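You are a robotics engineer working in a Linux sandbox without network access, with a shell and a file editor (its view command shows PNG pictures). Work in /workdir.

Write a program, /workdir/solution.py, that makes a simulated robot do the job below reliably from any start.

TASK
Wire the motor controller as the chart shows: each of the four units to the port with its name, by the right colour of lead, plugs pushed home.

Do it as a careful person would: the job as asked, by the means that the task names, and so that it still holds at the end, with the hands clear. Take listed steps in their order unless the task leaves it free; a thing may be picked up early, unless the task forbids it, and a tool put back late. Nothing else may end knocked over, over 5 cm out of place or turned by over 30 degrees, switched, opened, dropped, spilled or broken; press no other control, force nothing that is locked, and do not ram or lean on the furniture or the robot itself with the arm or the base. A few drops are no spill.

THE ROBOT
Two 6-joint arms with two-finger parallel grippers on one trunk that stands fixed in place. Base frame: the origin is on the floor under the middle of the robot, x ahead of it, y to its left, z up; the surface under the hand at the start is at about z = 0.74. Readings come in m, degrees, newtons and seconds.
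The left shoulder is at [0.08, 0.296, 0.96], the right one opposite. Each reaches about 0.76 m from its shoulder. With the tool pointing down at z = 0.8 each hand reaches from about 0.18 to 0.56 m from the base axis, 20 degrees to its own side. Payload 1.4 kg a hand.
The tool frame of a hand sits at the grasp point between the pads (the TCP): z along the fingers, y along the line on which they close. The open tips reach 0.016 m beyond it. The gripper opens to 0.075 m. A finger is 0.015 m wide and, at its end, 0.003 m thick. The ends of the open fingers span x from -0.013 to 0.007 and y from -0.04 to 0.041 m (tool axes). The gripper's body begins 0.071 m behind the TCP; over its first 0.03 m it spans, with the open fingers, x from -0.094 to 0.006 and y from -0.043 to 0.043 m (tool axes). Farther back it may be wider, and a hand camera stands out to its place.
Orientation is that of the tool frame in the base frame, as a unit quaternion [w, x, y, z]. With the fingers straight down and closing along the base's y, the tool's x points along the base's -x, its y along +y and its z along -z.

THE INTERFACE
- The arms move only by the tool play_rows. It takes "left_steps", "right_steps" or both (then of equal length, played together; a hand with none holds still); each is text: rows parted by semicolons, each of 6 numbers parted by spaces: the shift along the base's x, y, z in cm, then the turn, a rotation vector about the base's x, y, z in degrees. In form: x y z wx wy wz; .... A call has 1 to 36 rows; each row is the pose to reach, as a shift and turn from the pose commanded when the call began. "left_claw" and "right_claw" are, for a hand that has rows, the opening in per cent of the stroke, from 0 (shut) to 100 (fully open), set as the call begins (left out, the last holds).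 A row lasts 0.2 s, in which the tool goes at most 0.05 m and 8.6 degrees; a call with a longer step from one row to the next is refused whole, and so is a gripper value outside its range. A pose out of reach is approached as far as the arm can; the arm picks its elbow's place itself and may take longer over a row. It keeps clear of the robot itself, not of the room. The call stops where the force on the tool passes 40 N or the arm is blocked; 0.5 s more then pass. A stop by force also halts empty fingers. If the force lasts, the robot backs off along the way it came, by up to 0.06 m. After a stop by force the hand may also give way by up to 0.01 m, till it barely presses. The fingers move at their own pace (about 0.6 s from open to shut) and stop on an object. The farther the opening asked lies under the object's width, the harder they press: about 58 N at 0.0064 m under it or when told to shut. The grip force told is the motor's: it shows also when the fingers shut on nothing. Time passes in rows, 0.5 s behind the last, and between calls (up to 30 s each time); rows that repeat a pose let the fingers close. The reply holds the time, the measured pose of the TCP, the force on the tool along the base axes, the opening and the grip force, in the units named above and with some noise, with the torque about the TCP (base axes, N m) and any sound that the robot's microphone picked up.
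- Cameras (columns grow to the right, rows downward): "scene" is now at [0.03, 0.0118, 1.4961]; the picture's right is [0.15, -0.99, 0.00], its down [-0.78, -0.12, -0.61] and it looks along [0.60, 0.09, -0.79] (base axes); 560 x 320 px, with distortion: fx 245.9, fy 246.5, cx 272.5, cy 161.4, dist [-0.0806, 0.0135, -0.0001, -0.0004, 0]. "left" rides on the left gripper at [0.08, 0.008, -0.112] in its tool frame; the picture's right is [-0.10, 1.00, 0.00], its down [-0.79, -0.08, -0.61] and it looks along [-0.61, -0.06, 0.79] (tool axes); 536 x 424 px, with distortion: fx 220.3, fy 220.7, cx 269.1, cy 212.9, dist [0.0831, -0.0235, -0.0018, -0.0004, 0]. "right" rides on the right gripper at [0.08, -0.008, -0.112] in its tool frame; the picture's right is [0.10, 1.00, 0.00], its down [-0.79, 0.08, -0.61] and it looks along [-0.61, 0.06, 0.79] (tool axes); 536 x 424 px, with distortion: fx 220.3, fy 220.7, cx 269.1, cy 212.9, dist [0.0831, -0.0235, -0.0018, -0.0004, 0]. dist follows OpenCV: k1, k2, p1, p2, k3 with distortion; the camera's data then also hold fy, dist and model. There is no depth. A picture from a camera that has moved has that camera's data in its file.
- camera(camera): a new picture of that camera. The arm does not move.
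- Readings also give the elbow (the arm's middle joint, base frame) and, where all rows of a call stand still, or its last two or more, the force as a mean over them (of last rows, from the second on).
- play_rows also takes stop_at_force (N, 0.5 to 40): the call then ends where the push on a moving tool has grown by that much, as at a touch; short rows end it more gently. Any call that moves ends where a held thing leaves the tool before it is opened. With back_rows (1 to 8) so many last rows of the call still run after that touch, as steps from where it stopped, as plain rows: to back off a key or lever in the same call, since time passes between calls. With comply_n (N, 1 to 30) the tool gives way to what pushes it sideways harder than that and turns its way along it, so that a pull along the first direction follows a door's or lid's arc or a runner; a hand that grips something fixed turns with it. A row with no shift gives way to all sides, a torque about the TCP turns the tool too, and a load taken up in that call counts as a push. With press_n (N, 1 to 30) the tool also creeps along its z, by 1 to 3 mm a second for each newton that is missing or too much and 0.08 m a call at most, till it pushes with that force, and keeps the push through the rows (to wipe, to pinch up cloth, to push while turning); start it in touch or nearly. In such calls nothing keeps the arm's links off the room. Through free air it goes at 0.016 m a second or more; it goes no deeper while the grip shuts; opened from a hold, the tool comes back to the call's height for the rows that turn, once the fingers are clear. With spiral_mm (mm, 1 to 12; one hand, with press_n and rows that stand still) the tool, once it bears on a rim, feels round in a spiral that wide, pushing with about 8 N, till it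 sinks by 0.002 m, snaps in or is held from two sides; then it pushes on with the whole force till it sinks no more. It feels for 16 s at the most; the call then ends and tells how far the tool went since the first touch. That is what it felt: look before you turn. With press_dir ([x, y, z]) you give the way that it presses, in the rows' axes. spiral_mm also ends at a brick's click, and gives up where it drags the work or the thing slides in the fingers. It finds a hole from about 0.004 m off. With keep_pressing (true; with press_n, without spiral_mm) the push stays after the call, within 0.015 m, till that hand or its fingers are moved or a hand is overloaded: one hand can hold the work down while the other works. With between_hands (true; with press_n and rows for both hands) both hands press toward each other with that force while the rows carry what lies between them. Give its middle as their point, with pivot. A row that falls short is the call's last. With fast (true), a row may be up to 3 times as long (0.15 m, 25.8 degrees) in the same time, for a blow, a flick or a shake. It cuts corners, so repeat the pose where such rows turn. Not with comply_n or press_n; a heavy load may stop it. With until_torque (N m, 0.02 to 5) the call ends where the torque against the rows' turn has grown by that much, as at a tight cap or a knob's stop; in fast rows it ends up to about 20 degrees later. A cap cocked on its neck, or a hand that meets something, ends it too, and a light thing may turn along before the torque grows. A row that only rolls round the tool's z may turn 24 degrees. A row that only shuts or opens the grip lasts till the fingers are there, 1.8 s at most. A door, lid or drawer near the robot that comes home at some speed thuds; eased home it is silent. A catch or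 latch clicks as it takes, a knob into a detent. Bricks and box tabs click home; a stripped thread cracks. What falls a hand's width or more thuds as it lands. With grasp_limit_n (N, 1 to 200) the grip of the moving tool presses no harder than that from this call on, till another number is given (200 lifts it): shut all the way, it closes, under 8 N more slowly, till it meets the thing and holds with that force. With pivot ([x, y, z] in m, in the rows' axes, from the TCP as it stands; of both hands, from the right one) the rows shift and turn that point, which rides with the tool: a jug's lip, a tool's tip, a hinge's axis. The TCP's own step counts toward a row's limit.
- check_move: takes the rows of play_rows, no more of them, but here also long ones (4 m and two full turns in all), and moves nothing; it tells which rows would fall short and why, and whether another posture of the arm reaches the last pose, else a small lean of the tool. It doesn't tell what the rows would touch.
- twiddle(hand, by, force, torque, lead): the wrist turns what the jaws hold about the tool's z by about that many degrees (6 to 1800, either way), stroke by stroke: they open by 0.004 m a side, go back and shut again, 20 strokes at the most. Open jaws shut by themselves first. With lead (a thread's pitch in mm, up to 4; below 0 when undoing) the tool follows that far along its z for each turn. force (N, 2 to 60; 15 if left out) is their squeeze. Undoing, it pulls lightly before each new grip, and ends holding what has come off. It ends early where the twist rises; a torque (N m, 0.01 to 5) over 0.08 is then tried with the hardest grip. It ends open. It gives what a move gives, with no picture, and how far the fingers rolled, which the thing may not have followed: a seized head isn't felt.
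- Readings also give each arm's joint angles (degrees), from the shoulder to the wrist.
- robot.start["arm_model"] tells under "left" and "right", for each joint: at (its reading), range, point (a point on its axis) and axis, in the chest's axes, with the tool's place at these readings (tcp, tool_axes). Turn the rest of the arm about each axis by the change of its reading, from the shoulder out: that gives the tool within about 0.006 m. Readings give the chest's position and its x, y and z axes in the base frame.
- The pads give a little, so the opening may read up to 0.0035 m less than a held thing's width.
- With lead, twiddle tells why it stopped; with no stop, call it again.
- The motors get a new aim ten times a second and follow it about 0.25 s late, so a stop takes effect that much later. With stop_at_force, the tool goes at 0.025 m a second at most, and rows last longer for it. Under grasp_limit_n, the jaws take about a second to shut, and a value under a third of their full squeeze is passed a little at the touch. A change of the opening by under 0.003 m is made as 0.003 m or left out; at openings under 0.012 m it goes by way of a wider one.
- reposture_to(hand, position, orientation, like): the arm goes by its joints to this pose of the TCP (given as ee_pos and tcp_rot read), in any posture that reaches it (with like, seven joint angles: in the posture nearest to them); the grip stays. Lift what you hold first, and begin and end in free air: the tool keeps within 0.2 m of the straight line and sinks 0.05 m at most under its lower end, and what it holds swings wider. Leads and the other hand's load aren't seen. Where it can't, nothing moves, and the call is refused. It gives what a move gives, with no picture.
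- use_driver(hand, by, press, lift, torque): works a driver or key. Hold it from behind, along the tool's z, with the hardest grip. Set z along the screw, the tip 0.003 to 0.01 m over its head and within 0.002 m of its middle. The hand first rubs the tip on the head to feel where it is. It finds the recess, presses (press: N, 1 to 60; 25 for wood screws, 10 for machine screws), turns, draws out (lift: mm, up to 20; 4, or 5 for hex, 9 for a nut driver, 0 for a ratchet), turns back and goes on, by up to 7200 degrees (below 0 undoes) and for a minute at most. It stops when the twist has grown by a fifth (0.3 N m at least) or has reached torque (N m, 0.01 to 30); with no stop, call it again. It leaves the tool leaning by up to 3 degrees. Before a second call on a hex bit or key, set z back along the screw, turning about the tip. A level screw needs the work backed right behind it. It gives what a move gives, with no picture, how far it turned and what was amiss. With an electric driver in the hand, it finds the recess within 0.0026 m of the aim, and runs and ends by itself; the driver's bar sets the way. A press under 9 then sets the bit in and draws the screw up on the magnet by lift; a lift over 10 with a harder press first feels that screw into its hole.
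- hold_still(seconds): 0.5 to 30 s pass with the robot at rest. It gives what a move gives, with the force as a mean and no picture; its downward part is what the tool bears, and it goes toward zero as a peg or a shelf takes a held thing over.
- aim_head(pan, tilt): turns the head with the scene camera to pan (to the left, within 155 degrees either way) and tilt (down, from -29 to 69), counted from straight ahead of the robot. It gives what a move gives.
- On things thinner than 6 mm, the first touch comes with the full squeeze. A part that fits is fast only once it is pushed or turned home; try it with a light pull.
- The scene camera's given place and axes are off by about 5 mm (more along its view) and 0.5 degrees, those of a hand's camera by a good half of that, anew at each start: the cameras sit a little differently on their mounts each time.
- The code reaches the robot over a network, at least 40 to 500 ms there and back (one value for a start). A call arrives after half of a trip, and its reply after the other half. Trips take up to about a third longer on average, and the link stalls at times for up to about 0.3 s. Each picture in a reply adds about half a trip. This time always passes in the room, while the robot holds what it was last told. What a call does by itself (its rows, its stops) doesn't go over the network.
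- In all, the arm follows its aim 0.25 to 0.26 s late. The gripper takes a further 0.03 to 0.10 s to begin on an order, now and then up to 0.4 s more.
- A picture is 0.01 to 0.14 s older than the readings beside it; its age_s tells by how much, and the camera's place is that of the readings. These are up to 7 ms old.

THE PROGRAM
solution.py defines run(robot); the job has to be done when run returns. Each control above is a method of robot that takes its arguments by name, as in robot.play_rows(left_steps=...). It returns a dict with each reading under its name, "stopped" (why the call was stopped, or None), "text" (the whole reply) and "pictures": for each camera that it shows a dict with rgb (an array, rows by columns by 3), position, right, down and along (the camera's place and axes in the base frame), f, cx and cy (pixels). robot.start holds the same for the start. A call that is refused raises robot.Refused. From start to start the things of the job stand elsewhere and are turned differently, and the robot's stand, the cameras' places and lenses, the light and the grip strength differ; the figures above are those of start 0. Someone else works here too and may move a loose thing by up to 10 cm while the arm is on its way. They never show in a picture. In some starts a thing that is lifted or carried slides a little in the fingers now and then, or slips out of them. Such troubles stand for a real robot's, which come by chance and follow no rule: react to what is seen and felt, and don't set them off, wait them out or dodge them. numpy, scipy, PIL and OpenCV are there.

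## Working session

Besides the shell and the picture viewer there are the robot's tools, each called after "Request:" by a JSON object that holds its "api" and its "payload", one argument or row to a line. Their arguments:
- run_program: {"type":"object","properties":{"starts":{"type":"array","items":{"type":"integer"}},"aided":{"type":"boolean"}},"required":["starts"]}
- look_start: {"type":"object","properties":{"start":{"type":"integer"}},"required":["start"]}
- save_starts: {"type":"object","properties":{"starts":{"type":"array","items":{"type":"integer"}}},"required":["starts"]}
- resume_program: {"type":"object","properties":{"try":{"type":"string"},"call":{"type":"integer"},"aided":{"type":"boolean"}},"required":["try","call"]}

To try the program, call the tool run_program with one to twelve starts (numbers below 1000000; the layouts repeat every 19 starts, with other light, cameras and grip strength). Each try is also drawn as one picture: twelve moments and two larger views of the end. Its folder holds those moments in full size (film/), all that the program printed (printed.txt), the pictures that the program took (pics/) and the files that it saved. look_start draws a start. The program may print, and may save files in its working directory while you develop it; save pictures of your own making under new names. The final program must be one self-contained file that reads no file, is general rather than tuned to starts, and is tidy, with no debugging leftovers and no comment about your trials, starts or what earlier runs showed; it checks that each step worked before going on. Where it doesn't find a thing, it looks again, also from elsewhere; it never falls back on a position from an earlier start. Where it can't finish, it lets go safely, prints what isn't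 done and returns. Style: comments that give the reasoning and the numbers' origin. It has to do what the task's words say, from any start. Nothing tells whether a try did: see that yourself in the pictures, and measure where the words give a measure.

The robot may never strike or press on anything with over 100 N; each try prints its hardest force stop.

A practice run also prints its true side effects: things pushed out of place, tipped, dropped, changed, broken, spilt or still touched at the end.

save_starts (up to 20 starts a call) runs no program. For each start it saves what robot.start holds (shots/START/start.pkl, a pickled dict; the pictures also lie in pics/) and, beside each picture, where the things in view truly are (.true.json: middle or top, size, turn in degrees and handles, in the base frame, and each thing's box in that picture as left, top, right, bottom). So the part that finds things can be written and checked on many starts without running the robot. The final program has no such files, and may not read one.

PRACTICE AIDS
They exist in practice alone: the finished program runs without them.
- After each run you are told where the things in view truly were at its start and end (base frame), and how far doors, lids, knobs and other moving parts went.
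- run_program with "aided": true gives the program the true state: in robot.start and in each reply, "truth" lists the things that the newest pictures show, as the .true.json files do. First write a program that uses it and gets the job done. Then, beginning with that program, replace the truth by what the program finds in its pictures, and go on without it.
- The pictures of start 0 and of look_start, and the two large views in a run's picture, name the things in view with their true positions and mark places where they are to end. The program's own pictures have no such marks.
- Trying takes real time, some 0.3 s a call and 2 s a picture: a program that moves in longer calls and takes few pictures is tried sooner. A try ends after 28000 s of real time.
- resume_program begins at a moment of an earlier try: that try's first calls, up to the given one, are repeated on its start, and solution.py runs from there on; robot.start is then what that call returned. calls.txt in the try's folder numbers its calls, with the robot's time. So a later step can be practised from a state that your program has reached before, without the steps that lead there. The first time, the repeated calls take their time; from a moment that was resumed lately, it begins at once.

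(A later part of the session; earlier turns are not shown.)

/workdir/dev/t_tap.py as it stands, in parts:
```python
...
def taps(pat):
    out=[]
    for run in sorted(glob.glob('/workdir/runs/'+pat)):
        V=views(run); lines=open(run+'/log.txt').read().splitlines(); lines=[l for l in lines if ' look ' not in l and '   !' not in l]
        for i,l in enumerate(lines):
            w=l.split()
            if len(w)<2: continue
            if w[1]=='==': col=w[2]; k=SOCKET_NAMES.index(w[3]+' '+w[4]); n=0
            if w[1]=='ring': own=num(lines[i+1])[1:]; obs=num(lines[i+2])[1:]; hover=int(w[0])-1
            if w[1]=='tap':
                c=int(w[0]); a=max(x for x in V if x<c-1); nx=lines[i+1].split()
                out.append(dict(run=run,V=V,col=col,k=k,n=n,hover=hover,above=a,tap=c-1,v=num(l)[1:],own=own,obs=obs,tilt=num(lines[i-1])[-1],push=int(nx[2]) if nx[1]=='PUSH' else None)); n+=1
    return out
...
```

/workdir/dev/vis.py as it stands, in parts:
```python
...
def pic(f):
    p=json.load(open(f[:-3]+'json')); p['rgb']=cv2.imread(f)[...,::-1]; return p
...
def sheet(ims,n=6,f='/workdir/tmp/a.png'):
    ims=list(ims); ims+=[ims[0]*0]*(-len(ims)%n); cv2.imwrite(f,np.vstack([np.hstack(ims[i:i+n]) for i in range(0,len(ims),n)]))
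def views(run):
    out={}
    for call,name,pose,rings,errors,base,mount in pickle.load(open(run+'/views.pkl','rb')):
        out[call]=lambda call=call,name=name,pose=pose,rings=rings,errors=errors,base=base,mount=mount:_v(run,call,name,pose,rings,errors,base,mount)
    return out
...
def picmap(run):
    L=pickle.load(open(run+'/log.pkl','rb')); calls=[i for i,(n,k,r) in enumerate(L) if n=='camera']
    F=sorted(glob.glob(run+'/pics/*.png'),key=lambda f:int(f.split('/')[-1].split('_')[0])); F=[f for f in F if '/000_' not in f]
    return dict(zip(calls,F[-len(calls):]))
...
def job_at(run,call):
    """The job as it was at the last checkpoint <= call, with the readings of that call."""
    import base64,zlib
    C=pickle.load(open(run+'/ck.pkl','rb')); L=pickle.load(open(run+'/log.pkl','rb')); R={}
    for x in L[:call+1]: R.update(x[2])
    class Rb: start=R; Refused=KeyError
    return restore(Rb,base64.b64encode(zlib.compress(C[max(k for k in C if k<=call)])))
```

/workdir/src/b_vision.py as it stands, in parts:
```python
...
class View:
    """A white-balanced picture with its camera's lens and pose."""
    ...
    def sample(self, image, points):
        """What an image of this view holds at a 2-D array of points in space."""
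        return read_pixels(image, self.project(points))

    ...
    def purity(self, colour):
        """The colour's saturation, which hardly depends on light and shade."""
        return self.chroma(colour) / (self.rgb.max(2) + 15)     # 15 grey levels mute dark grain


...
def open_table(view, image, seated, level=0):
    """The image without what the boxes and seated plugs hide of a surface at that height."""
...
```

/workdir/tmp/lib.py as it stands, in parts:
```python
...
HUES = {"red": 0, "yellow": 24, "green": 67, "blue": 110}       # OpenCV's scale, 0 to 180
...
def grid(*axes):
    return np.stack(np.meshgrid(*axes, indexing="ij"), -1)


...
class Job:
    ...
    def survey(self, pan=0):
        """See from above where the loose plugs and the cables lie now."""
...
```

```bash
cd /workdir && cat src/b_vision.py
```

```text
# ---------------------------------------------------------------------------------------- vision
class View:
    """A white-balanced picture with its camera's lens and pose."""

    def __init__(self, picture):
        rgb = np.asarray(picture["rgb"], np.float32)
        high, low = rgb.max(2), rgb.min(2)
        pale = rgb[(low > .6 * high) & (high > 60) & (high < 250)]      # table, wall and paper
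        cast = pale.sum(0) + 1
        self.rgb = np.minimum(rgb / cast, 255 / cast.max()) * cast.mean()   # glare stays white
        self.grey = self.rgb.mean(2)
        self.lens = np.array([[picture["f"], 0, picture["cx"]],
                              [0, picture["fy"], picture["cy"]], [0, 0, 1]], float)
        self.distortion = np.array(picture["dist"], float)
        axes = Rotation.from_matrix(np.transpose([picture[k] for k in ("right", "down", "along")]))
        self.pose = frame(picture["position"], np.degrees(axes.as_rotvec()))
        self.rings = {}                                                 # socket number: pixel

    def project(self, points, pose=None):
        pose = self.pose if pose is None else pose
        seen = (points - pose[..., None, :3, 3]) @ pose[..., :3, :3]
        x, y = np.moveaxis(seen[..., :2] / np.maximum(seen[..., 2:], 1e-3), -1, 0)
        k1, k2, p1, p2, k3 = self.distortion
        r = np.minimum(x * x + y * y, 3.2)              # the polynomial folds back farther out
        gain = 1 + r * (k1 + r * (k2 + r * k3)) + 2 * np.clip(p1 * y + p2 * x, -.1, .1)
        bent = np.stack([x * gain + p2 * r, y * gain + p1 * r], -1)
        return bent * self.lens.diagonal()[:2] + self.lens[:2, 2]

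    def ray(self, pixel):
        flat = cv2.undistortPoints(np.reshape(pixel, (1, 1, 2)), self.lens, self.distortion)
        return unit(self.pose[:3, :3] @ np.r_[flat.ravel(), 1])

    def shows(self, pixels, border=4):
        size = np.array(self.grey.shape[::-1])
        return np.all((pixels > border) & (pixels < size - 1 - border), -1)

    def sample(self, image, points):
        """What an image of this view holds at a 2-D array of points in space."""
        return read_pixels(image, self.project(points))

    def paint(self, image, points, value):
        """Fill the outline of a convex body."""
        outline = np.clip(self.project(points), -2000, 2000).astype(np.float32)
        cv2.fillConvexPoly(image, np.int32(cv2.convexHull(outline) * 16), value, shift=4)

    def chroma(self, colour):
        """How much of the colour each pixel holds; at an edge it goes with the share covered."""
        hue = cv2.cvtColor(self.rgb, cv2.COLOR_RGB2HSV)[..., 0] / 2
        off = np.abs((hue - HUES[colour] + 90) % 180 - 90)
        width = 11 if colour in ("red", "yellow") else 20       # these two are only 24 apart
        return np.ptp(self.rgb, axis=2) * np.clip((width - off) / 4, 0, 1)

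    def purity(self, colour):
        """The colour's saturation, which hardly depends on light and shade."""
        return self.chroma(colour) / (self.rgb.max(2) + 15)     # 15 grey levels mute dark grain


def read_pixels(image, pixels):
    return cv2.remap(image, np.clip(pixels, -9, 9999).astype(np.float32), None, cv2.INTER_CUBIC)


def find_bench(view):
    """The bench frame in the base frame, and how well a drawing of the boxes matches there."""
    cell, level = .003, TABLE_Z + .04
    xs, ys = np.arange(-.12, .065, cell), np.arange(-.37, .37, cell)
    wide_xs, wide_ys = np.arange(.2, .85, cell), np.arange(-.7, .7, cell)
    bench, score = frame((.5, 0, TABLE_Z)), -1
    yaw = 0
    for turns in (np.arange(-24, 25, 4), np.arange(-3, 3.1, .5)):
        drawing = np.ones_like(view.grey)
        for box, red in zip(BOXES, BOX_REDS):
            view.paint(drawing, apply(bench, corners(box)), .6 * red)   # the sides lie in shade
            view.paint(drawing, apply(bench, corners(box)[1::2]), red)
        pattern = view.sample(drawing, apply(bench, grid(xs, ys, level - TABLE_Z)[:, :, 0]))
        matches = []
        for turn in yaw + turns:
            plane = apply(frame(turn=turn * Z), grid(wide_xs, wide_ys, level)[:, :, 0])
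            fit = cv2.matchTemplate(view.sample(view.rgb[..., 0], plane), pattern,
                                    cv2.TM_CCOEFF_NORMED)
            matches.append((fit.max(), turn, *np.unravel_index(fit.argmax(), fit.shape)))
        score, yaw, i, j = max(matches)
        bench = frame(turn=yaw * Z) @ frame((wide_xs[i] - xs[0], wide_ys[j] - ys[0], TABLE_Z))
    return bench, score


def read_chart(view):
    """For each colour the two sockets that its line on the chart joins, or None if unclear.

    The lines leave the four units, and enter the four ports, as upright stubs at even spacing.
    Each way to give the four names a colour is scored by how well both rows of stubs fit it.
    """
    cell = .004                                         # on an upright plane behind the boxes
    plane = grid(.22, np.arange(.4, -.4, -cell), np.arange(0, .25, cell))[0].swapaxes(0, 1)
    stubs = {}
    for colour in HUES:
        chroma = view.sample(view.chroma(colour), plane)
        thin = cv2.morphologyEx(chroma, cv2.MORPH_TOPHAT, np.ones((1, 7)))
        upright = cv2.erode(cv2.dilate(thin, np.ones((1, 4))), np.ones((5, 1)))
        stubs[colour] = np.minimum(upright / max(.6 * upright.max(), 15), 1)

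    def row_fit(colours, pitches):
        return max(sum(np.roll(stubs[colour], (round(k * pitch * slope), -round(k * pitch)), (0, 1))
                       for k, colour in enumerate(colours)).max()
                   for pitch in pitches / cell for slope in np.arange(-.32, .33, .08))

    # On that plane the units are about 98 mm apart and the ports 66 mm.
    spread = np.linspace(.85, 1.15, 7)
    scores = sorted((row_fit(order, .098 * spread)
                     + row_fit([order[UNITS.index(name)] for name in PORTS], .066 * spread), order)
                    for order in permutations(HUES))
    (second, _), (best, order) = scores[-2:]
    DBG['chart'] = (round(best, 1), round(second, 1), order); say('chart', DBG['chart']) #DBG
    if best < 5 or best < second + 1:                   # of 8 stubs
        return None
    return {colour: (k, len(UNITS) + PORTS.index(UNITS[k])) for k, colour in enumerate(order)}


def ring_candidates(view, socket, reach):
    """Pixels near a socket's expected place that look like a dark hole in a bright ring."""
    cell = .0005
    offsets = np.arange(-reach, reach, cell)
    patch = view.sample(view.grey, socket + grid(offsets, offsets, 0)[:, :, 0])
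    radius = np.hypot(*np.mgrid[-13:14, -13:14]) * cell
    disc = np.float32(radius < .0062)                   # well inside the 18 mm ring
    pattern = np.clip((radius - .002) / .0017, 0, 1)    # the hole and its chamfer
    pattern = (pattern - np.average(pattern, weights=disc)) * disc
    total, squares, match = (cv2.filter2D(image, -1, kernel) for image, kernel in
                             ((patch, disc), (patch ** 2, disc), (patch, pattern / norm(pattern))))
    score = match / np.sqrt(np.maximum(squares - total ** 2 / disc.sum(), 0) + disc.sum() * 5 ** 2)
    peaks = (score == cv2.dilate(score, np.ones((9, 9)))) & (score > .72)
    found = []
    for i, j in np.argwhere(peaks[14:-14, 14:-14]) + 14:
        fine = [(a - c) / (a - 2 * b + c - 1e-9) / 2
                for a, b, c in (score[i - 1:i + 2, j], score[i, j - 1:j + 2])]
        pixel = view.project(socket + np.r_[offsets[[i, j]] + cell * np.array(fine), 0])[0]
        if view.shows(pixel, 10):
            found.append(pixel)
    return found


def match_rings(candidates, expected, covariance):
    """The largest set of (socket, pixel) pairs that one error of the camera's pose explains.

    The ports look alike and an uncalibrated arm can be off by their pitch, so each pair is tried
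    as a seed and grown by the pair that agrees best with those taken before.
    """
    def surprise(pairs):
        rows = [2 * socket + k for socket in pairs for k in (0, 1)]
        miss = np.concatenate(list(pairs.values())) - expected[rows]
        return miss @ np.linalg.solve(covariance[np.ix_(rows, rows)], miss)

    def merit(pairs):
        return 16 * len(pairs) - surprise(pairs) if pairs else 0        # 16: four sigma a ring

    best = {}
    for seed in candidates:
        pairs, grown = None, dict([seed])
        while grown is not pairs:
            pairs = grown
            grown = max([pairs] + [{**pairs, socket: pixel} for socket, pixel in candidates
                                   if socket not in pairs], key=merit)
        best = max(best, pairs, key=merit)
    return best


def outline_points(view, plug):
    """Points of the body (plug's frame) that lie on its outline, and the outline's normals."""
    turns = np.linspace(0, 2 * np.pi, 40, endpoint=False)
    rim = np.c_[np.cos(turns), np.sin(turns), 0 * turns]
    rim *= PLUG_RADIUS / norm(rim, 3.6, axis=1, keepdims=True)      # corners rounded by 4 mm
    along_rim = np.roll(rim, -1, 0) - np.roll(rim, 1, 0)
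    eye = apply(inv(plug), view.pose[:3, 3])
    aside = np.cross(unit((rim - eye) * (1, 1, 0)), eye)[:, 2]
    spots = [(rim[k] + z * Z, .001 * Z)
             for k in (aside.argmin(), aside.argmax()) for z in np.linspace(-.0115, .0115, 12)]
    aside = np.abs(aside) / np.abs(aside).max()
    for end in (-1, 1):
        in_view = end * eye[2] > PLUG_HALF              # then the far rim makes the outline
        cone = in_view and end < 0                      # which the cone hides in the middle
        part = ((rim @ eye < 0) == in_view) & (aside >= .6 * cone) & (aside < (.92 if cone else .75))
        spots += zip(rim[part] + end * PLUG_HALF * Z, along_rim[part])
    points, tangents = map(np.array, zip(*spots))
    pixels = view.project(apply(plug, points))
    normals = unit(view.project(apply(plug, points + tangents)) - pixels)[:, ::-1] * (1, -1)
    outward = np.sum(normals * (pixels - view.project(plug[:3, 3])), 1, keepdims=True)
    return points, normals * np.sign(outward)


def fit_plug(views, colour, guess, doubt, hidden=None):
    """Fit the body's outline to the colour's edges in some views.

    doubt is the guess's uncertainty in its own axes: three shifts (mm) and two turns. hidden tells
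    which points a view cannot see. Returns the pose and, for each view, the share of the outline
    that was found.
    """
    def posed(x):
        return guess @ frame(x[:3] / 1000, (x[3], x[4], 0))

    def misses(x):
        return [np.sum((view.project(apply(posed(x), points)) - edges) * normals, 1)
                for view, points, normals, edges, _ in found]

    # Shade moves the chroma's edge inward and blur the purity's outward: take their mean.
    images = [cv2.GaussianBlur(np.sqrt(view.chroma(colour) * view.purity(colour)), (0, 0), .7)
              for view in views]
    x = np.zeros(5)
    for reach in (8, 6, 4, 3, 2):                       # pixels to either side of the outline
        steps = np.arange(-reach, reach + .01, .1)
        found = []
        for view, image in zip(views, images):
            points, normals = outline_points(view, posed(x))
            places = apply(posed(x), points)
            across = view.project(places)[:, None] + normals[:, None] * steps[:, None]
            inner, outer = (read_pixels(image, across + way * normals[:, None]) for way in (-1, 1))
            drop = inner - outer
            edges = across[np.arange(len(drop)), drop.argmax(1)]
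            shown = view.shows(edges) & (~hidden(view, places) if hidden else True)
            keep = shown & (drop.max(1) > max(.5, .3 * np.median(drop.max(1))))
            found.append((view, points[keep], normals[keep], edges[keep], max(shown.sum(), 10)))
        # Neighbouring edge points share their errors, so each counts as good to 0.6 pixels only.
        x = least_squares(lambda x: np.concatenate([m / .6 for m in misses(x)] + [x / doubt]), x,
                          loss="cauchy", f_scale=reach / 2, max_nfev=15).x
    DBG['fit'] = found, misses(x) #DBG
    return posed(x), [np.sum(np.abs(m) < 1) / f[-1] for m, f in zip(misses(x), found)]


def open_table(view, image, seated, level=0):
    """The image without what the boxes and seated plugs hide of a surface at that height."""
    image = image.copy()
    for box in (*BOXES, *FITTINGS[:2], *SEATED[list(seated)]):
        if box[1, 2] > level:
            view.paint(image, np.maximum(corners(box, .003), (-9, -9, level)), 0)
    return image


def find_plugs(view, colour, seated=()):
    """Poses of the plugs of this colour that lie on the table or on a box, the clearest first."""
    cell, area = .001, np.array([(-.32, -.62, 0), (.11, .62, 0)])
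    purity, found = view.purity(colour), []
    disc = cv2.getStructuringElement(cv2.MORPH_ELLIPSE, (9, 9))     # fits a plug but no cable
    for low, high in (area, *(np.delete(BOXES, BLUE_BOX, 0) if colour == "blue" else BOXES)):
        plane = grid(np.arange(low[0], high[0], cell), np.arange(low[1], high[1], cell),
                     high[2] + PLUG_RADIUS)[:, :, 0]
        top = cv2.blur(view.sample(open_table(view, purity, seated, high[2]), plane), (3, 3))
        thick = cv2.morphologyEx(top, cv2.MORPH_OPEN, disc, borderValue=0)
        count, labels = cv2.connectedComponents(np.uint8(thick > .3))
        for label in range(1, count):
            blob = (labels == label) & (thick > .6 * thick[labels == label].max())
            if not 150 < blob.sum() < 1100:                         # a plug covers 430 square mm
                continue
            middle = plane[blob].mean(0)
            axis = np.linalg.svd(plane[blob] - middle, full_matrices=False)[2][0]
            # The cable leaves by a black cone, the darker of the two ends.
            beyond = np.outer((.018, .020, .022, .024), axis)
            ahead, behind = view.sample(view.grey, middle + np.stack([beyond, -beyond])).mean(1)
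            plug = lying_plug(middle, heading(axis if ahead > behind else -axis))
            # Against a dark box a loop of cable can look as thick as a plug, so those come last.
            found.append((thick[blob].mean() * min(blob.sum(), 100 if high[2] else 400), plug))
    return [plug for _, plug in sorted(found, key=lambda item: -item[0])]


def find_cable(view, colour, seated):
    """Points, 2 mm apart, where a lead of this colour lies on the table."""
    plane = grid(np.arange(-.29, .11, .002), np.arange(-.59, .59, .002), .003)[:, :, 0]
    return plane[view.sample(open_table(view, view.purity(colour), seated), plane) > .25]


def plug_evidence(view, colour, socket):
    """How much of a plug of this colour shows on a socket, from 0 to about 0.8."""
    across = unit(np.cross(SOCKETS[socket] - view.pose[:3, 3], Z))
    steps = grid(np.arange(-.014, .0141, .002), np.arange(-.004, .032, .002))
    patch = view.sample(view.purity(colour), SOCKETS[socket] + steps @ [across, Z])
    return cv2.erode(patch, np.ones((5, 8)), borderValue=0).max()       # too wide for a cable
```

```bash
cd /workdir && cat src/c_arm.py; cat dev/t_pull.py; cat dev/t_pull2.py; cat dev/vis.py; cat dev/build.py; ls dev
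```

```text
# ------------------------------------------------------------------------------------------ arms
# How an arm differs from its readings: the mean and spread of each error, as fitted to camera
# tours over the sockets. They only start the calibration, which finds each arm's own values.
ERROR_MEAN, ERROR_SPREAD = np.transpose([
    (0, 1), (0, .6), (0, .5), (0, 5), (.5, 1.5), (0, 3),        # the joints' zeros
    (1.2, 1), (.5, 1), (2.7, 1.5), (2, 1.5),                    # sag of joints 2 to 5, per m of lever
    (.22, .1), (.22, .1),                                       # play of joints 4 and 5
    (0, 15), (0, 10), (-10, 6), (0, .4), (-1.5, .5), (0, .5),   # the arm's foot: mm and degrees
    (0, 2), (0, 2), (0, 3), (0, .3), (0, .3), (0, .3)])         # the camera's mount, likewise
JITTER = np.array([.0005] * 3 + [.12] * 3)      # what that model leaves unexplained in one picture
STIFFNESS = np.array([400, 400, 300, 11, 11, 11])       # N m per radian, from deflection under load
STROKE = .075


class Link:
    """Passes calls on to the robot and keeps its latest readings and the sounds it heard."""

    def __init__(self, robot):
        self.robot, self.readings, self.sounds = robot, dict(robot.start), ""

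    def call(self, control, **arguments):
        try:
            reply = getattr(self.robot, control)(**arguments)
        except self.robot.Refused as refusal:
            raise Trouble(f"{control} was refused: {refusal}") from refusal
        self.readings.update(reply)
        self.sounds += str(reply.get("heard") or "")
        if reply["stopped"]:
            raise Trouble(reply["stopped"])
        return reply

    def view(self, camera):
        return View(self.call("camera", camera=camera)["pictures"][camera])

    def heard(self, sound):
        """How often the sound has been heard so far."""
        return self.sounds.count(sound)


class Arm:
    """One arm, steered in the bench frame through a model of its errors that each look refines."""

    def __init__(self, link, name):
        self.link, self.name, self.side = link, name, 1 if name == "left" else -1
        self.mount = inv(self.read_pose()) @ View(link.readings["pictures"][name]).pose
        self.base = np.eye(4)                   # the base in the bench frame, once that is found
        self.errors = np.zeros(len(ERROR_MEAN))         # in spreads from the mean
        self.doubt = np.eye(len(ERROR_MEAN))            # their covariance
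        self.sightings = []
        self.opening = STROKE
        self.held = None                        # the pose of a plug in the fingers (tool frame)

    def read(self, key):
        return self.link.readings[self.name + "_" + key]

    def read_pose(self):
        turn = Rotation.from_quat(np.roll(self.read("tcp_rot"), -1)).as_rotvec()
        return frame(self.read("ee_pos"), np.degrees(turn))

    def parts(self, errors):
        zeros, sag, play, foot, mount = np.split(ERROR_MEAN + ERROR_SPREAD * errors, (6, 10, 12, 18))
        pivot = shoulder(self.side)
        return (zeros, np.r_[0, sag, 0], np.r_[0, 0, 0, play, 0],
                self.base @ frame(pivot + foot[:3] / 1000, foot[3:]) @ frame(-pivot),
                self.mount @ frame(mount[:3] / 1000, mount[3:]))

    def model(self, joints, errors):
        """The true poses of the hand and of its camera for rows of joint readings."""
        zeros, sag, play, foot, mount = self.parts(errors)
        levers = forward(self.side, joints + zeros)[1]
        joints = joints + zeros + sag * levers + play * np.tanh(levers / .012)
        hands = foot @ forward(self.side, joints)[0]
        return hands, hands @ mount

    @property
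    def pose(self):
        return self.model(inverse(self.side, self.read_pose())[None], self.errors)[0][0]

    def joints_for(self, poses):
        """Joint readings for some poses; the small sag and play are left to settle()."""
        zeros, _, _, foot, _ = self.parts(self.errors)
        return np.array([inverse(self.side, pose) for pose in inv(foot) @ np.array(poses)]) - zeros

    def reaches(self, *poses, spare=3):
        """Whether some poses are in reach, both as they will be read and as they truly are."""
        true = [inverse(self.side, pose) for pose in inv(self.base) @ np.array(poses)]
        joints = np.r_[self.joints_for(poses), true]
        return np.all((joints > JOINT_LOW + spare) & (joints < JOINT_HIGH - spare))

    def bearing(self, place):
        return heading(place - apply(self.base, shoulder(self.side)))

    def look(self):
        """A picture with its true pose; the rings in it also improve the calibration."""
        view = self.link.view(self.name)
        joints = inverse(self.side, view.pose @ inv(self.mount))

        def camera(x):
            hands, cameras = self.model(joints[None], x[6:])
            return moved(hands[0], x[:6] * JITTER) @ inv(hands[0]) @ cameras[0]

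        def ring_pixels(x):
            return view.project(SOCKETS, camera(x)).ravel()

        state = np.r_[np.zeros(6), self.errors]
        view.pose = camera(state)
        before = view.pose #DBG
        expected, jacobian = slopes(ring_pixels, state)
        by_jitter, by_errors = jacobian[:, :6], jacobian[:, 6:]
        noise = .25 ** 2 * np.eye(len(expected)) + by_jitter @ by_jitter.T
        candidates = [(k, pixel) for k, socket in enumerate(SOCKETS)
                      if angle(view.pose[:3, 3] - socket, Z) < 78       # flatter, the hole is a line
                      and norm(view.pose[:3, 3] - socket) < .4          # farther, it is a dot
                      for pixel in ring_candidates(view, socket, .04 if self.sightings else .1)]
        view.rings = match_rings(candidates, expected,
                                 2 * noise + by_errors @ self.doubt @ by_errors.T)
        if len(view.rings) < (3 if len(self.sightings) < 3 else 1):     # at first, one may be chance
            view.rings = {}
        if view.rings:
            rows = [2 * socket + k for socket in view.rings for k in (0, 1)]
            pixels, whiten = np.zeros(len(expected)), np.zeros_like(noise)
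            pixels[rows] = np.concatenate(list(view.rings.values()))
            whiten[np.ix_(rows, rows)] = inv(np.linalg.cholesky(noise[np.ix_(rows, rows)]))
            self.sightings.append((joints, pixels, whiten))
            self.calibrate(view)
            miss = whiten @ (pixels - ring_pixels(np.r_[np.zeros(6), self.errors]))
            view.pose = camera(np.r_[(whiten @ by_jitter).T @ miss, self.errors])
        spy_view(self, view, before) #DBG
        return view

    def calibrate(self, view):
        """Fit the errors to all rings seen so far; the view only lends its lens."""
        joints, pixels, whiten = map(np.array, zip(*self.sightings))

        def misses(errors):
            miss = view.project(SOCKETS, self.model(joints, errors)[1]).reshape(pixels.shape) - pixels
            return np.r_[np.einsum("nij,nj->ni", whiten, miss).ravel(), errors]

        fit = least_squares(misses, self.errors, loss="soft_l1", f_scale=3, max_nfev=12, ftol=1e-4)
        self.errors, self.doubt = fit.x, inv(fit.jac.T @ fit.jac)

    def play(self, joints, opening=None):
        """Run through rows of joint angles, the first of which stands for the present command."""
        self.opening = self.opening if opening is None else opening
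        poses = forward(self.side, np.asarray(joints))[0]
        for first in range(0, len(poses) - 1, 36):
            rows = [gap(poses[first], pose) * (100, 100, 100, 1, 1, 1)
                    for pose in poses[first + 1:first + 37]]
            steps = "; ".join(" ".join(f"{value:.3f}" for value in row) for row in rows)
            self.link.call("play_rows", **{self.name + "_steps": steps,
                                           self.name + "_claw": 100 * self.opening / STROKE})

    def route(self, start, end, step=.035):
        """Poses one row apart: in a straight line, or by the joints where that leaves the reach."""
        whole = gap(start, end)
        count = int(max(norm(whole[:3]) / step, norm(whole[3:]) / 7)) + 1
        poses = [moved(start, share * whole) for share in np.linspace(0, 1, count + 1)]
        if self.reaches(*poses, spare=0):
            return poses
        zeros, _, _, foot, _ = self.parts(self.errors)
        first, last = self.joints_for([start, end]) + zeros
        count = int(np.abs(last - first) @ (3, 3, 2, 1.2, 1.2, 1.2) / 9) + 1    # inner joints count most
        return list(foot @ forward(self.side, np.linspace(first, last, count + 1))[0])

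    def go(self, goal, step=.035, opening=None):
        if not self.reaches(goal, spare=0):
            raise Trouble(f"out of the {self.name} arm's reach")
        self.play(self.joints_for(self.route(self.pose, goal, step) + [goal]), opening)

    def settle(self, goal, within, step=.01):
        """Go, and correct by the readings what the joints' friction leaves."""
        for _ in range(5):
            self.go(goal, step)
            if norm(gap(self.pose, goal)[:3]) < within:
                return

    def back_off(self, distance):
        """Draw back along the fingers, as far as the arm reaches."""
        for share in (1, .6, .3):
            if self.reaches(backed(self.pose, share * distance), spare=0):
                return self.go(backed(self.pose, share * distance), .012)

    def grip(self, opening):
        """Set the fingers, wait for them (0.6 s and up to 0.5 s of delay) and tell their width."""
        self.play(self.joints_for([self.pose] * 5), opening)
        return self.read("grip_width")

    def pressing(self, pose, force):
        """The joint command that holds this pose against an upward force.

        The wrist is forty times softer than the elbow, so a command straight down would only tip
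        the hand. Here each joint is led by just as much as the force will push it back.
        """
        joints = self.joints_for([pose])[0]
        rise = slopes(lambda q: forward(self.side, q[None])[0][0, 2, 3], joints)[1]
        return joints - np.degrees(np.degrees(rise) * force / STIFFNESS)


from vis import *
import time
for r,c,col,k in (('5',144,'green',2),('7',189,'yellow',0),('9',100,'green',2),('13',101,'green',2),('16',169,'yellow',0),('16',224,'blue',1),('18',201,'yellow',0)):
    run='/workdir/runs/017_start'+r; pm=picmap(run); c=max(x for x in pm if x<=c and 'scene' in pm[x]); job,_=job_at(run,c)
    job.head_view=lambda pan:View(pic(pm[c])); job.park=lambda a:None; job.survey(); t=time.time()
    p=job.plugs[col][0]
    try: g=job.choose_grasp(col,k,p); print(r,pz(p),'|',g.arm.name,g.purpose,pz(g.pose),'%.1fs'%(time.time()-t))
    except Trouble as e: print(r,e)
for run in sorted(glob.glob('/workdir/runs/017*')):
    pm=picmap(run); c=max(x for x in pm if 'scene' in pm[x]); job,_=job_at(run,c); v=View(pic(pm[c])); v.pose=job.base@v.pose
    print(run[-2:],[round(float(plug_evidence(v,col,k)),2) for col in HUES for k in job.wiring[col] if k in job.seated],[round(float(plug_evidence(v,col,k)),2) for col in HUES for k in job.wiring[col] if k not in job.seated])
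from vis import *
for r,c,col,k in (('5',144,'green',2),('9',100,'green',2),('13',101,'green',2),('16',224,'blue',1),('7',189,'yellow',0)):
    run='/workdir/runs/017_start'+r; pm=picmap(run); c=max(x for x in pm if x<=c and 'scene' in pm[x]); job,_=job_at(run,c)
    v=View(pic(pm[c])); job.head_view=lambda pan:v; job.park=lambda a:None; job.survey()
    print(r,[pz(p) for p in find_plugs(v,col,job.seated)]); p=job.plugs[col][0]; ob=job.obstacles(col)
    if col!='green': continue
    G=list(cable_grasps(job.arms[1:],p,job.cables[col])); R=[g for g in G if g.arm.reaches(g.pose,backed(g.pose,.06))]
    C=sorted([(round(float(mm(ob.clearance([g.pose],g.opening))),1),pz(g.pose)) for g in R])
    print('  ',len(job.cables[col]),len(G),len(R),C[-2:])
    cab=job.cables[col]; d=norm(cab-p[:3,3],axis=1)
    for dist in np.arange(.04,.2,.036):
        band=cab[abs(d-dist)<.002]
        if len(band): pc=cab[norm(cab-band[band[:,0].argmin()],axis=1)<.014]; print('     ',round(dist,3),len(pc),mm(pc.mean(0)),np.linalg.svd(pc-pc.mean(0))[1].round(3))
import sys,pickle,json,glob; sys.path[:0]=['/workdir/tmp']
from lib import *
def pic(f):
    p=json.load(open(f[:-3]+'json')); p['rgb']=cv2.imread(f)[...,::-1]; return p
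def crop(v,plug,edges=(),half=28,S=280,img=None):
    c=v.project(plug[:3,3])[0]; k=S/2/half; M=np.array([[k,0,S/2-k*c[0]],[0,k,S/2-k*c[1]]])
    im=cv2.warpAffine(v.rgb if img is None else np.dstack([img]*3),M,(S,S),flags=cv2.INTER_CUBIC).clip(0,255).astype(np.uint8)[...,::-1].copy()
    for u in v.project(np.r_[apply(plug,outline_points(v,plug)[0]),[apply(plug,PIN_TIP*Z)]]): cv2.circle(im,tuple(np.int32(M@np.r_[u,1])),1,(255,255,255),-1)
    for u in edges: cv2.circle(im,tuple(np.int32(M@np.r_[u,1])),1,(255,0,255),-1)
    for u in v.project(SOCKETS).clip(-999,999): cv2.drawMarker(im,tuple(np.int32(M@np.r_[u,1])),(255,255,0),0,8)
    return im
def sheet(ims,n=6,f='/workdir/tmp/a.png'):
    ims=list(ims); ims+=[ims[0]*0]*(-len(ims)%n); cv2.imwrite(f,np.vstack([np.hstack(ims[i:i+n]) for i in range(0,len(ims),n)]))
def views(run):
    out={}
    for call,name,pose,rings,errors,base,mount in pickle.load(open(run+'/views.pkl','rb')):
        out[call]=lambda call=call,name=name,pose=pose,rings=rings,errors=errors,base=base,mount=mount:_v(run,call,name,pose,rings,errors,base,mount)
    return out
def _v(run,call,name,pose,rings,errors,base,mount):
    v=View(pic(picfile(run,call))); v.pose=pose; v.rings=rings; v.name=name; v.call=call
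    a=Arm.__new__(Arm); a.name=name; a.side=1 if name=='left' else -1; a.errors=errors; a.base=base; a.mount=mount; v.arm=a
    return v

import functools
@functools.lru_cache
def picmap(run):
    L=pickle.load(open(run+'/log.pkl','rb')); calls=[i for i,(n,k,r) in enumerate(L) if n=='camera']
    F=sorted(glob.glob(run+'/pics/*.png'),key=lambda f:int(f.split('/')[-1].split('_')[0])); F=[f for f in F if '/000_' not in f]
    return dict(zip(calls,F[-len(calls):]))
def picfile(run,call): return picmap(run)[call]
def job_at(run,call):
    """The job as it was at the last checkpoint <= call, with the readings of that call."""
    import base64,zlib
    C=pickle.load(open(run+'/ck.pkl','rb')); L=pickle.load(open(run+'/log.pkl','rb')); R={}
    for x in L[:call+1]: R.update(x[2])
    class Rb: start=R; Refused=KeyError
    return restore(Rb,base64.b64encode(zlib.compress(C[max(k for k in C if k<=call)])))
import sys,glob,re
# build.py [final|tailfile]  -> solution.py ; always also writes tmp/lib.py (importable, with DBG lines)
src=''.join(open(f).read() for f in sorted(glob.glob('/workdir/src/*.py')))
mode=sys.argv[1] if len(sys.argv)>1 else ''
dev=src+'\n'+open('/workdir/dev/devtail.py').read()
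open('/workdir/tmp/lib.py','w').write(dev)
if mode=='final':
    out=''.join(l for l in src.splitlines(True) if '#DBG' not in l).rstrip()+'\n'
elif mode=='lib': sys.exit()
else:
    out=dev+(open(mode).read() if mode else '')
open('/workdir/solution.py','w').write(out); compile(out,'s','exec'); print(len(out.splitlines()),'lines')
ba.py
base0.py
build.py
devtail.py
errfit.py
fits.py
log.sh
mkres.py
mont.py
multi.py
resume.py
rings.py
sfm.py
show.py
sub.py
t_bench.py
t_cal.py
t_e2.py
t_edge.py
t_fit.py
t_lay.py
t_mod.py
t_mod2.py
t_mod3.py
t_obs.py
t_obs2.py
t_pull.py
t_pull2.py
t_scene.py
t_seat.py
t_tap.py
t_watch.py
tr.py
vis.py
```

```bash
cd /workdir && python dev/build.py lib; cd dev && python t_pull2.py; cat devtail.py; cat show.py multi.py
```

```text
5 ['[ -63.6 -217.     7. ] az -79 el 0.0']
   133 0 0 []
9 ['[ -43.9 -132.7    7. ] az 178 el 0.0']
   75 0 0 []
13 ['[ -50.7 -227.8    7. ] az 149 el 0.0']
   95 0 0 []
16 ['[-171.8  235.7    7. ] az 78 el 0.0', '[ 35.6 -50.2  67. ] az 155 el 0.0']
7 ['[-59.3 166.7   7. ] az -91 el 0.0', '[16.9 47.2 67. ] az -172 el 0.0']
import pickle as _pk, time as _time, traceback as _tb
DBG={}
np.set_printoptions(precision=4,suppress=True,linewidth=200)
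_f=None; _LOG=[]; _VIEWS=[]
def say(*a):
    global _f
    if not _LOG: return
    if _f is None: _f=open('log.txt','w')
    print(len(_LOG)-1,*a,file=_f,flush=True)
def mm(v): return (np.asarray(v)*1000).round(1)
def pz(T): return '%s az %.0f el %.1f'%(mm(T[:3,3]),heading(T[:3,2]),90-angle(T[:3,2],Z))
class Spy:
    def __init__(s,r): s._r=r; s.start=r.start; s.Refused=r.Refused; _LOG.append(('start',{},r.start))
    def __getattr__(s,n):
        def f(**k):
            r=getattr(s._r,n)(**k); q=dict(r); q.pop('text',None)
            q['pictures']={c:{a:b for a,b in p.items() if a!='rgb'} for c,p in r.get('pictures',{}).items()}
            _LOG.append((n,k,q))
            if r.get('stopped') or r.get('heard'): say('   !',n,r.get('stopped'),r.get('heard'))
            return r
        return f
_main=globals().get('run')
def run(robot):
    t=_time.time(); c=_time.process_time()
    try: _main(Spy(robot))
    except Exception: say(_tb.format_exc()); print(_tb.format_exc()[-400:])
    finally:
        say('real s',round(_time.time()-t),'cpu',round(_time.process_time()-c)); _pk.dump(_LOG,open('log.pkl','wb')); _pk.dump(_VIEWS,open('views.pkl','wb'))
def spy_view(arm,v,before):
    g=gap(before,v.pose); v.call=len(_LOG)-1
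    _VIEWS.append((v.call,arm.name,v.pose,v.rings,arm.errors,arm.base,arm.mount))
    if DBG.get('v',1) and (norm(g[:3])>.0015 or not v.rings): say('   look',arm.name[0],sorted(v.rings),mm(g[:3]),g[3:].round(2))
_FITS=[]
def spy_fit(views,plug):
    _FITS.append([(v.call,v.pose,plug,f[3]) for v,f in zip(views,DBG['fit'][0])]); _pk.dump(_FITS,open('fits.pkl','wb'))
def truth(colour,plug):
    T=[t for _,_,r in _LOG[-2:] for t in r.get('truth',[]) if t['name']==colour+' plug']
    if not T: return ''
    c=apply(plug,-.0037*Z); t=min(T,key=lambda t:norm(t['centre']-c))
    return 'TRUE %s tilt %s'%(mm(t['centre']-c).round(),t.get('tilt'))
_CK={}
def checkpoint(job,*extra):
    r,job.link.robot=job.link.robot,None; pics=job.link.readings.pop('pictures',None)
    st=lambda o:{k:v for k,v in o.__dict__.items() if k not in ('link','arms')}
    _CK[len(_LOG)-1]=_pk.dumps((st(job),[st(a) for a in job.arms],extra)); job.link.robot=r; _pk.dump(_CK,open('ck.pkl','wb'))
def restore(robot,blob):
    import base64,zlib
    j,arms,extra=_pk.loads(zlib.decompress(base64.b64decode(blob))); job=Job.__new__(Job); job.__dict__.update(j); job.link=Link(robot); job.link.sounds="snap"*len(job.seated); job.arms=[]
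    for d in arms: a=Arm.__new__(Arm); a.__dict__.update(d); a.link=job.link; job.arms.append(a)
    return job,extra
# show.py RUN scale calls...
from vis import *
run=glob.glob('/workdir/runs/'+sys.argv[1])[0]; k=float(sys.argv[2]); ims=[]
for c in sys.argv[3:]:
    c=min(picmap(run),key=lambda x:abs(x-int(c)+.1)); im=cv2.imread(picfile(run,c))
    if im.shape[1]==560: im=cv2.resize(im[50:262,130:398],(536,424),interpolation=cv2.INTER_CUBIC)
    im=cv2.resize(im,None,fx=k,fy=k,interpolation=cv2.INTER_AREA); cv2.putText(im,str(c),(2,12),0,.45,(0,255,255)); ims.append(im)
sheet(ims,min(len(ims),int(3.1/k)),'/workdir/tmp/b.png')
# multi.py PREFIX scale start:call ... : full pictures from several runs
from vis import *
k=float(sys.argv[2]); ims=[]
for a in sys.argv[3:]:
    r,c=a.split(':'); run=glob.glob('/workdir/runs/%s*_start%s'%(sys.argv[1],r))[0]
    c=max(x for x in picmap(run) if x<=int(c)); im=cv2.imread(picfile(run,c))
    if im.shape[1]==560: im=cv2.resize(im[50:262,130:398],(536,424),interpolation=cv2.INTER_CUBIC)
    im=cv2.resize(im[:300],None,fx=k,fy=k,interpolation=cv2.INTER_AREA); cv2.putText(im,'%s:%d'%(r,c),(2,12),0,.45,(0,255,255)); ims.append(im)
sheet(ims,min(len(ims),int(3.1/k)),'/workdir/tmp/b.png')
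```

```bash
cd /workdir/dev && cat > t_cab.py <<'E'
from vis import *
ims=[]
for r,c,col,k in (('5',144,'green',2),('9',100,'green',2),('13',101,'green',2),('7',189,'yellow',0),('16',169,'yellow',0),('18',201,'yellow',0)):
    run='/workdir/runs/017_start'+r; pm=picmap(run); c=max(x for x in pm if x<=c and 'scene' in pm[x]); job,_=job_at(run,c)
    v=View(pic(pm[c])); job.head_view=lambda pan:v; job.park=lambda a:None; job.survey()
    s=1 if col=='yellow' else -1
    xs=np.arange(.08,-.22,-.001); ys=np.arange(.2+.17*s,-.2+.17*s,-.001)
    plane=grid(xs,ys,.003)[:,:,0]
    im=v.sample(v.rgb,plane).clip(0,255).astype(np.uint8)[...,::-1].copy()
    for p in job.cables[col]: cv2.circle(im,(int((ys[0]-p[1])*1000),int((xs[0]-p[0])*1000)),0,(255,0,255),-1)
    cv2.putText(im,r,(2,12),0,.45,(0,0,0)); ims.append(im)
sheet(ims,3)
E
python t_cab.py
```

```text
(no output)
```

View /workdir/tmp/a.png

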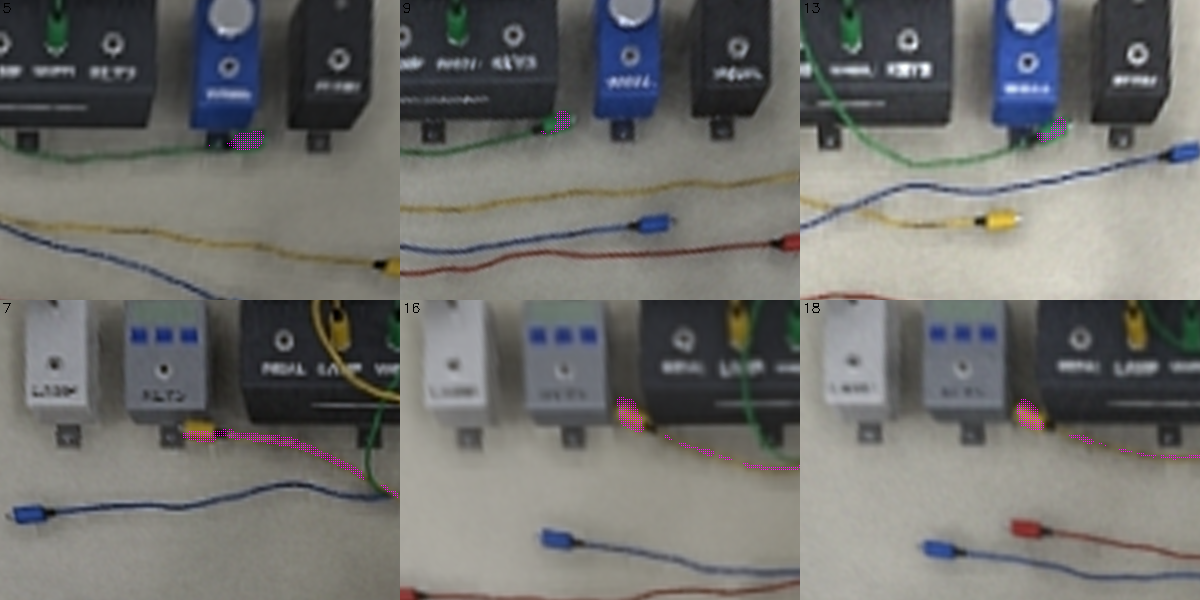

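```bash
cd /workdir/dev && cat > t_cab2.py <<'E'
from vis import *
ims=[]
for r,c in (('5',144),('9',100),('13',101),('7',189),('16',169),('18',201)):
    run='/workdir/runs/017_start'+r; pm=picmap(run); c=max(x for x in pm if x<=c and 'scene' in pm[x]); job,_=job_at(run,c)
    v=View(pic(pm[c])); v.pose=job.base@v.pose
    plane=grid(np.arange(.08,-.29,-.002),np.arange(.4,-.4,-.002),.003)[:,:,0]
    P=[v.sample(open_table(v,v.purity(col),job.seated),plane) for col in HUES]
    C=np.array([(0,0,255),(0,255,255),(0,255,0),(255,100,0)])
    for th in (.1,):
        im=np.zeros(plane.shape,np.uint8)
        for p,cc in zip(P,C):
            m=(p>th)&(p>.5*cv2.dilate(p,np.ones((5,5))))
            im[m]=cc
        cv2.putText(im,r,(2,12),0,.45,(255,255,255)); ims.append(im)
    print(r,[np.round(np.percentile(p[70:].max(0)[150:250],(20,50)),2) for p in P])
sheet(ims,3)
E
python t_cab2.py
```

```text
5 [array([0.18, 0.25]), array([0.24, 0.28]), array([0.  , 0.08]), array([0.08, 0.14])]
9 [array([0.28, 0.31]), array([0.3 , 0.31]), array([0.09, 0.18]), array([0.17, 0.19])]
13 [array([0.22, 0.29]), array([0.25, 0.28]), array([0., 0.]), array([0.12, 0.14])]
7 [array([0.3 , 0.37]), array([0.17, 0.31]), array([0., 0.]), array([0.11, 0.17])]
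16 [array([0.05, 0.1 ]), array([0.16, 0.25]), array([0., 0.]), array([0.05, 0.07])]
18 [array([0.16, 0.2 ]), array([0.24, 0.26]), array([0., 0.]), array([0.1 , 0.12])]
```

View /workdir/tmp/a.png

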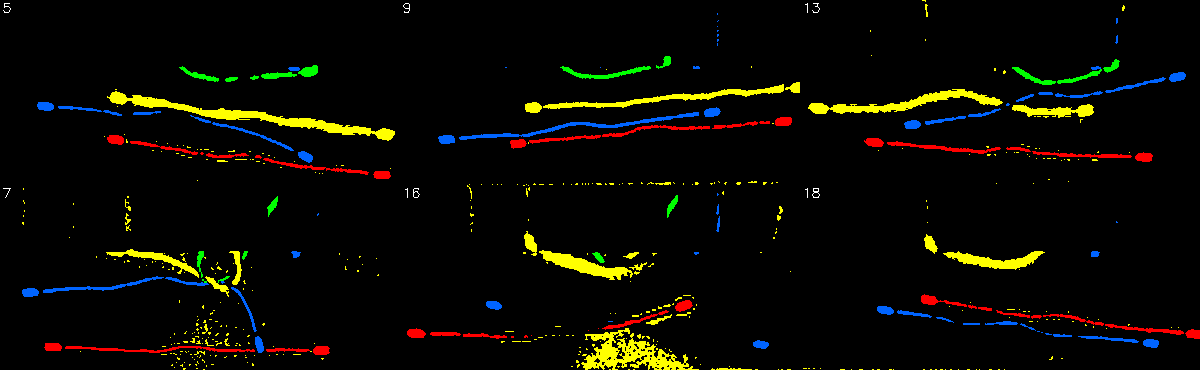

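```bash
cd /workdir/dev && cat > t_cab2.py <<'E'
from vis import *
def chroma(rgb, colour):
    hue = cv2.cvtColor(rgb, cv2.COLOR_RGB2HSV)[..., 0] / 2
    off = np.abs((hue - HUES[colour] + 90) % 180 - 90)
    width = 11 if colour in ("red", "yellow") else 20       # these two are only 24 apart
    return np.ptp(rgb, axis=2) * np.clip((width - off) / 4, 0, 1)
ims=[]
def draw(v,job,r):
    plane=grid(np.arange(.0,-.29,-.002),np.arange(.4,-.4,-.002),.003)[:,:,0]
    top=cv2.blur(v.sample(v.rgb,plane),(3,3)).clip(0,255)
    table=cv2.medianBlur(np.uint8(top),21).astype(np.float32)
    shown=v.sample(open_table(v,np.ones_like(v.grey),job.seated),plane)>.9
    C=np.array([(0,0,255),(0,255,255),(0,255,0),(255,100,0)])
    im=np.zeros(plane.shape,np.uint8)+np.uint8(top[...,::-1]*.3)
    for col,cc in zip(HUES,C):
        p=chroma((top+30)/(table+30),col)*shown
        m=(p>.06)&(p>.6*cv2.dilate(p,np.ones((7,7))))
        im[m]=cc
    cv2.putText(im,r,(2,12),0,.45,(255,255,255)); ims.append(im)
for r,c in (('5',144),('9',100),('13',101),('7',189),('16',169),('18',201)):
    run='/workdir/runs/017_start'+r; pm=picmap(run); c=max(x for x in pm if x<=c and 'scene' in pm[x]); job,_=job_at(run,c)
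    v=View(pic(pm[c])); v.pose=job.base@v.pose; draw(v,job,r)
    V=views(run); S=[int(l.split()[0]) for l in open(run+'/log.txt') if '  see' in l]
    for c in S[:2]: draw(V[c](),job,r+':%d'%c)
sheet(ims,3)
E
python t_cab2.py
```

```text
(no output)
```

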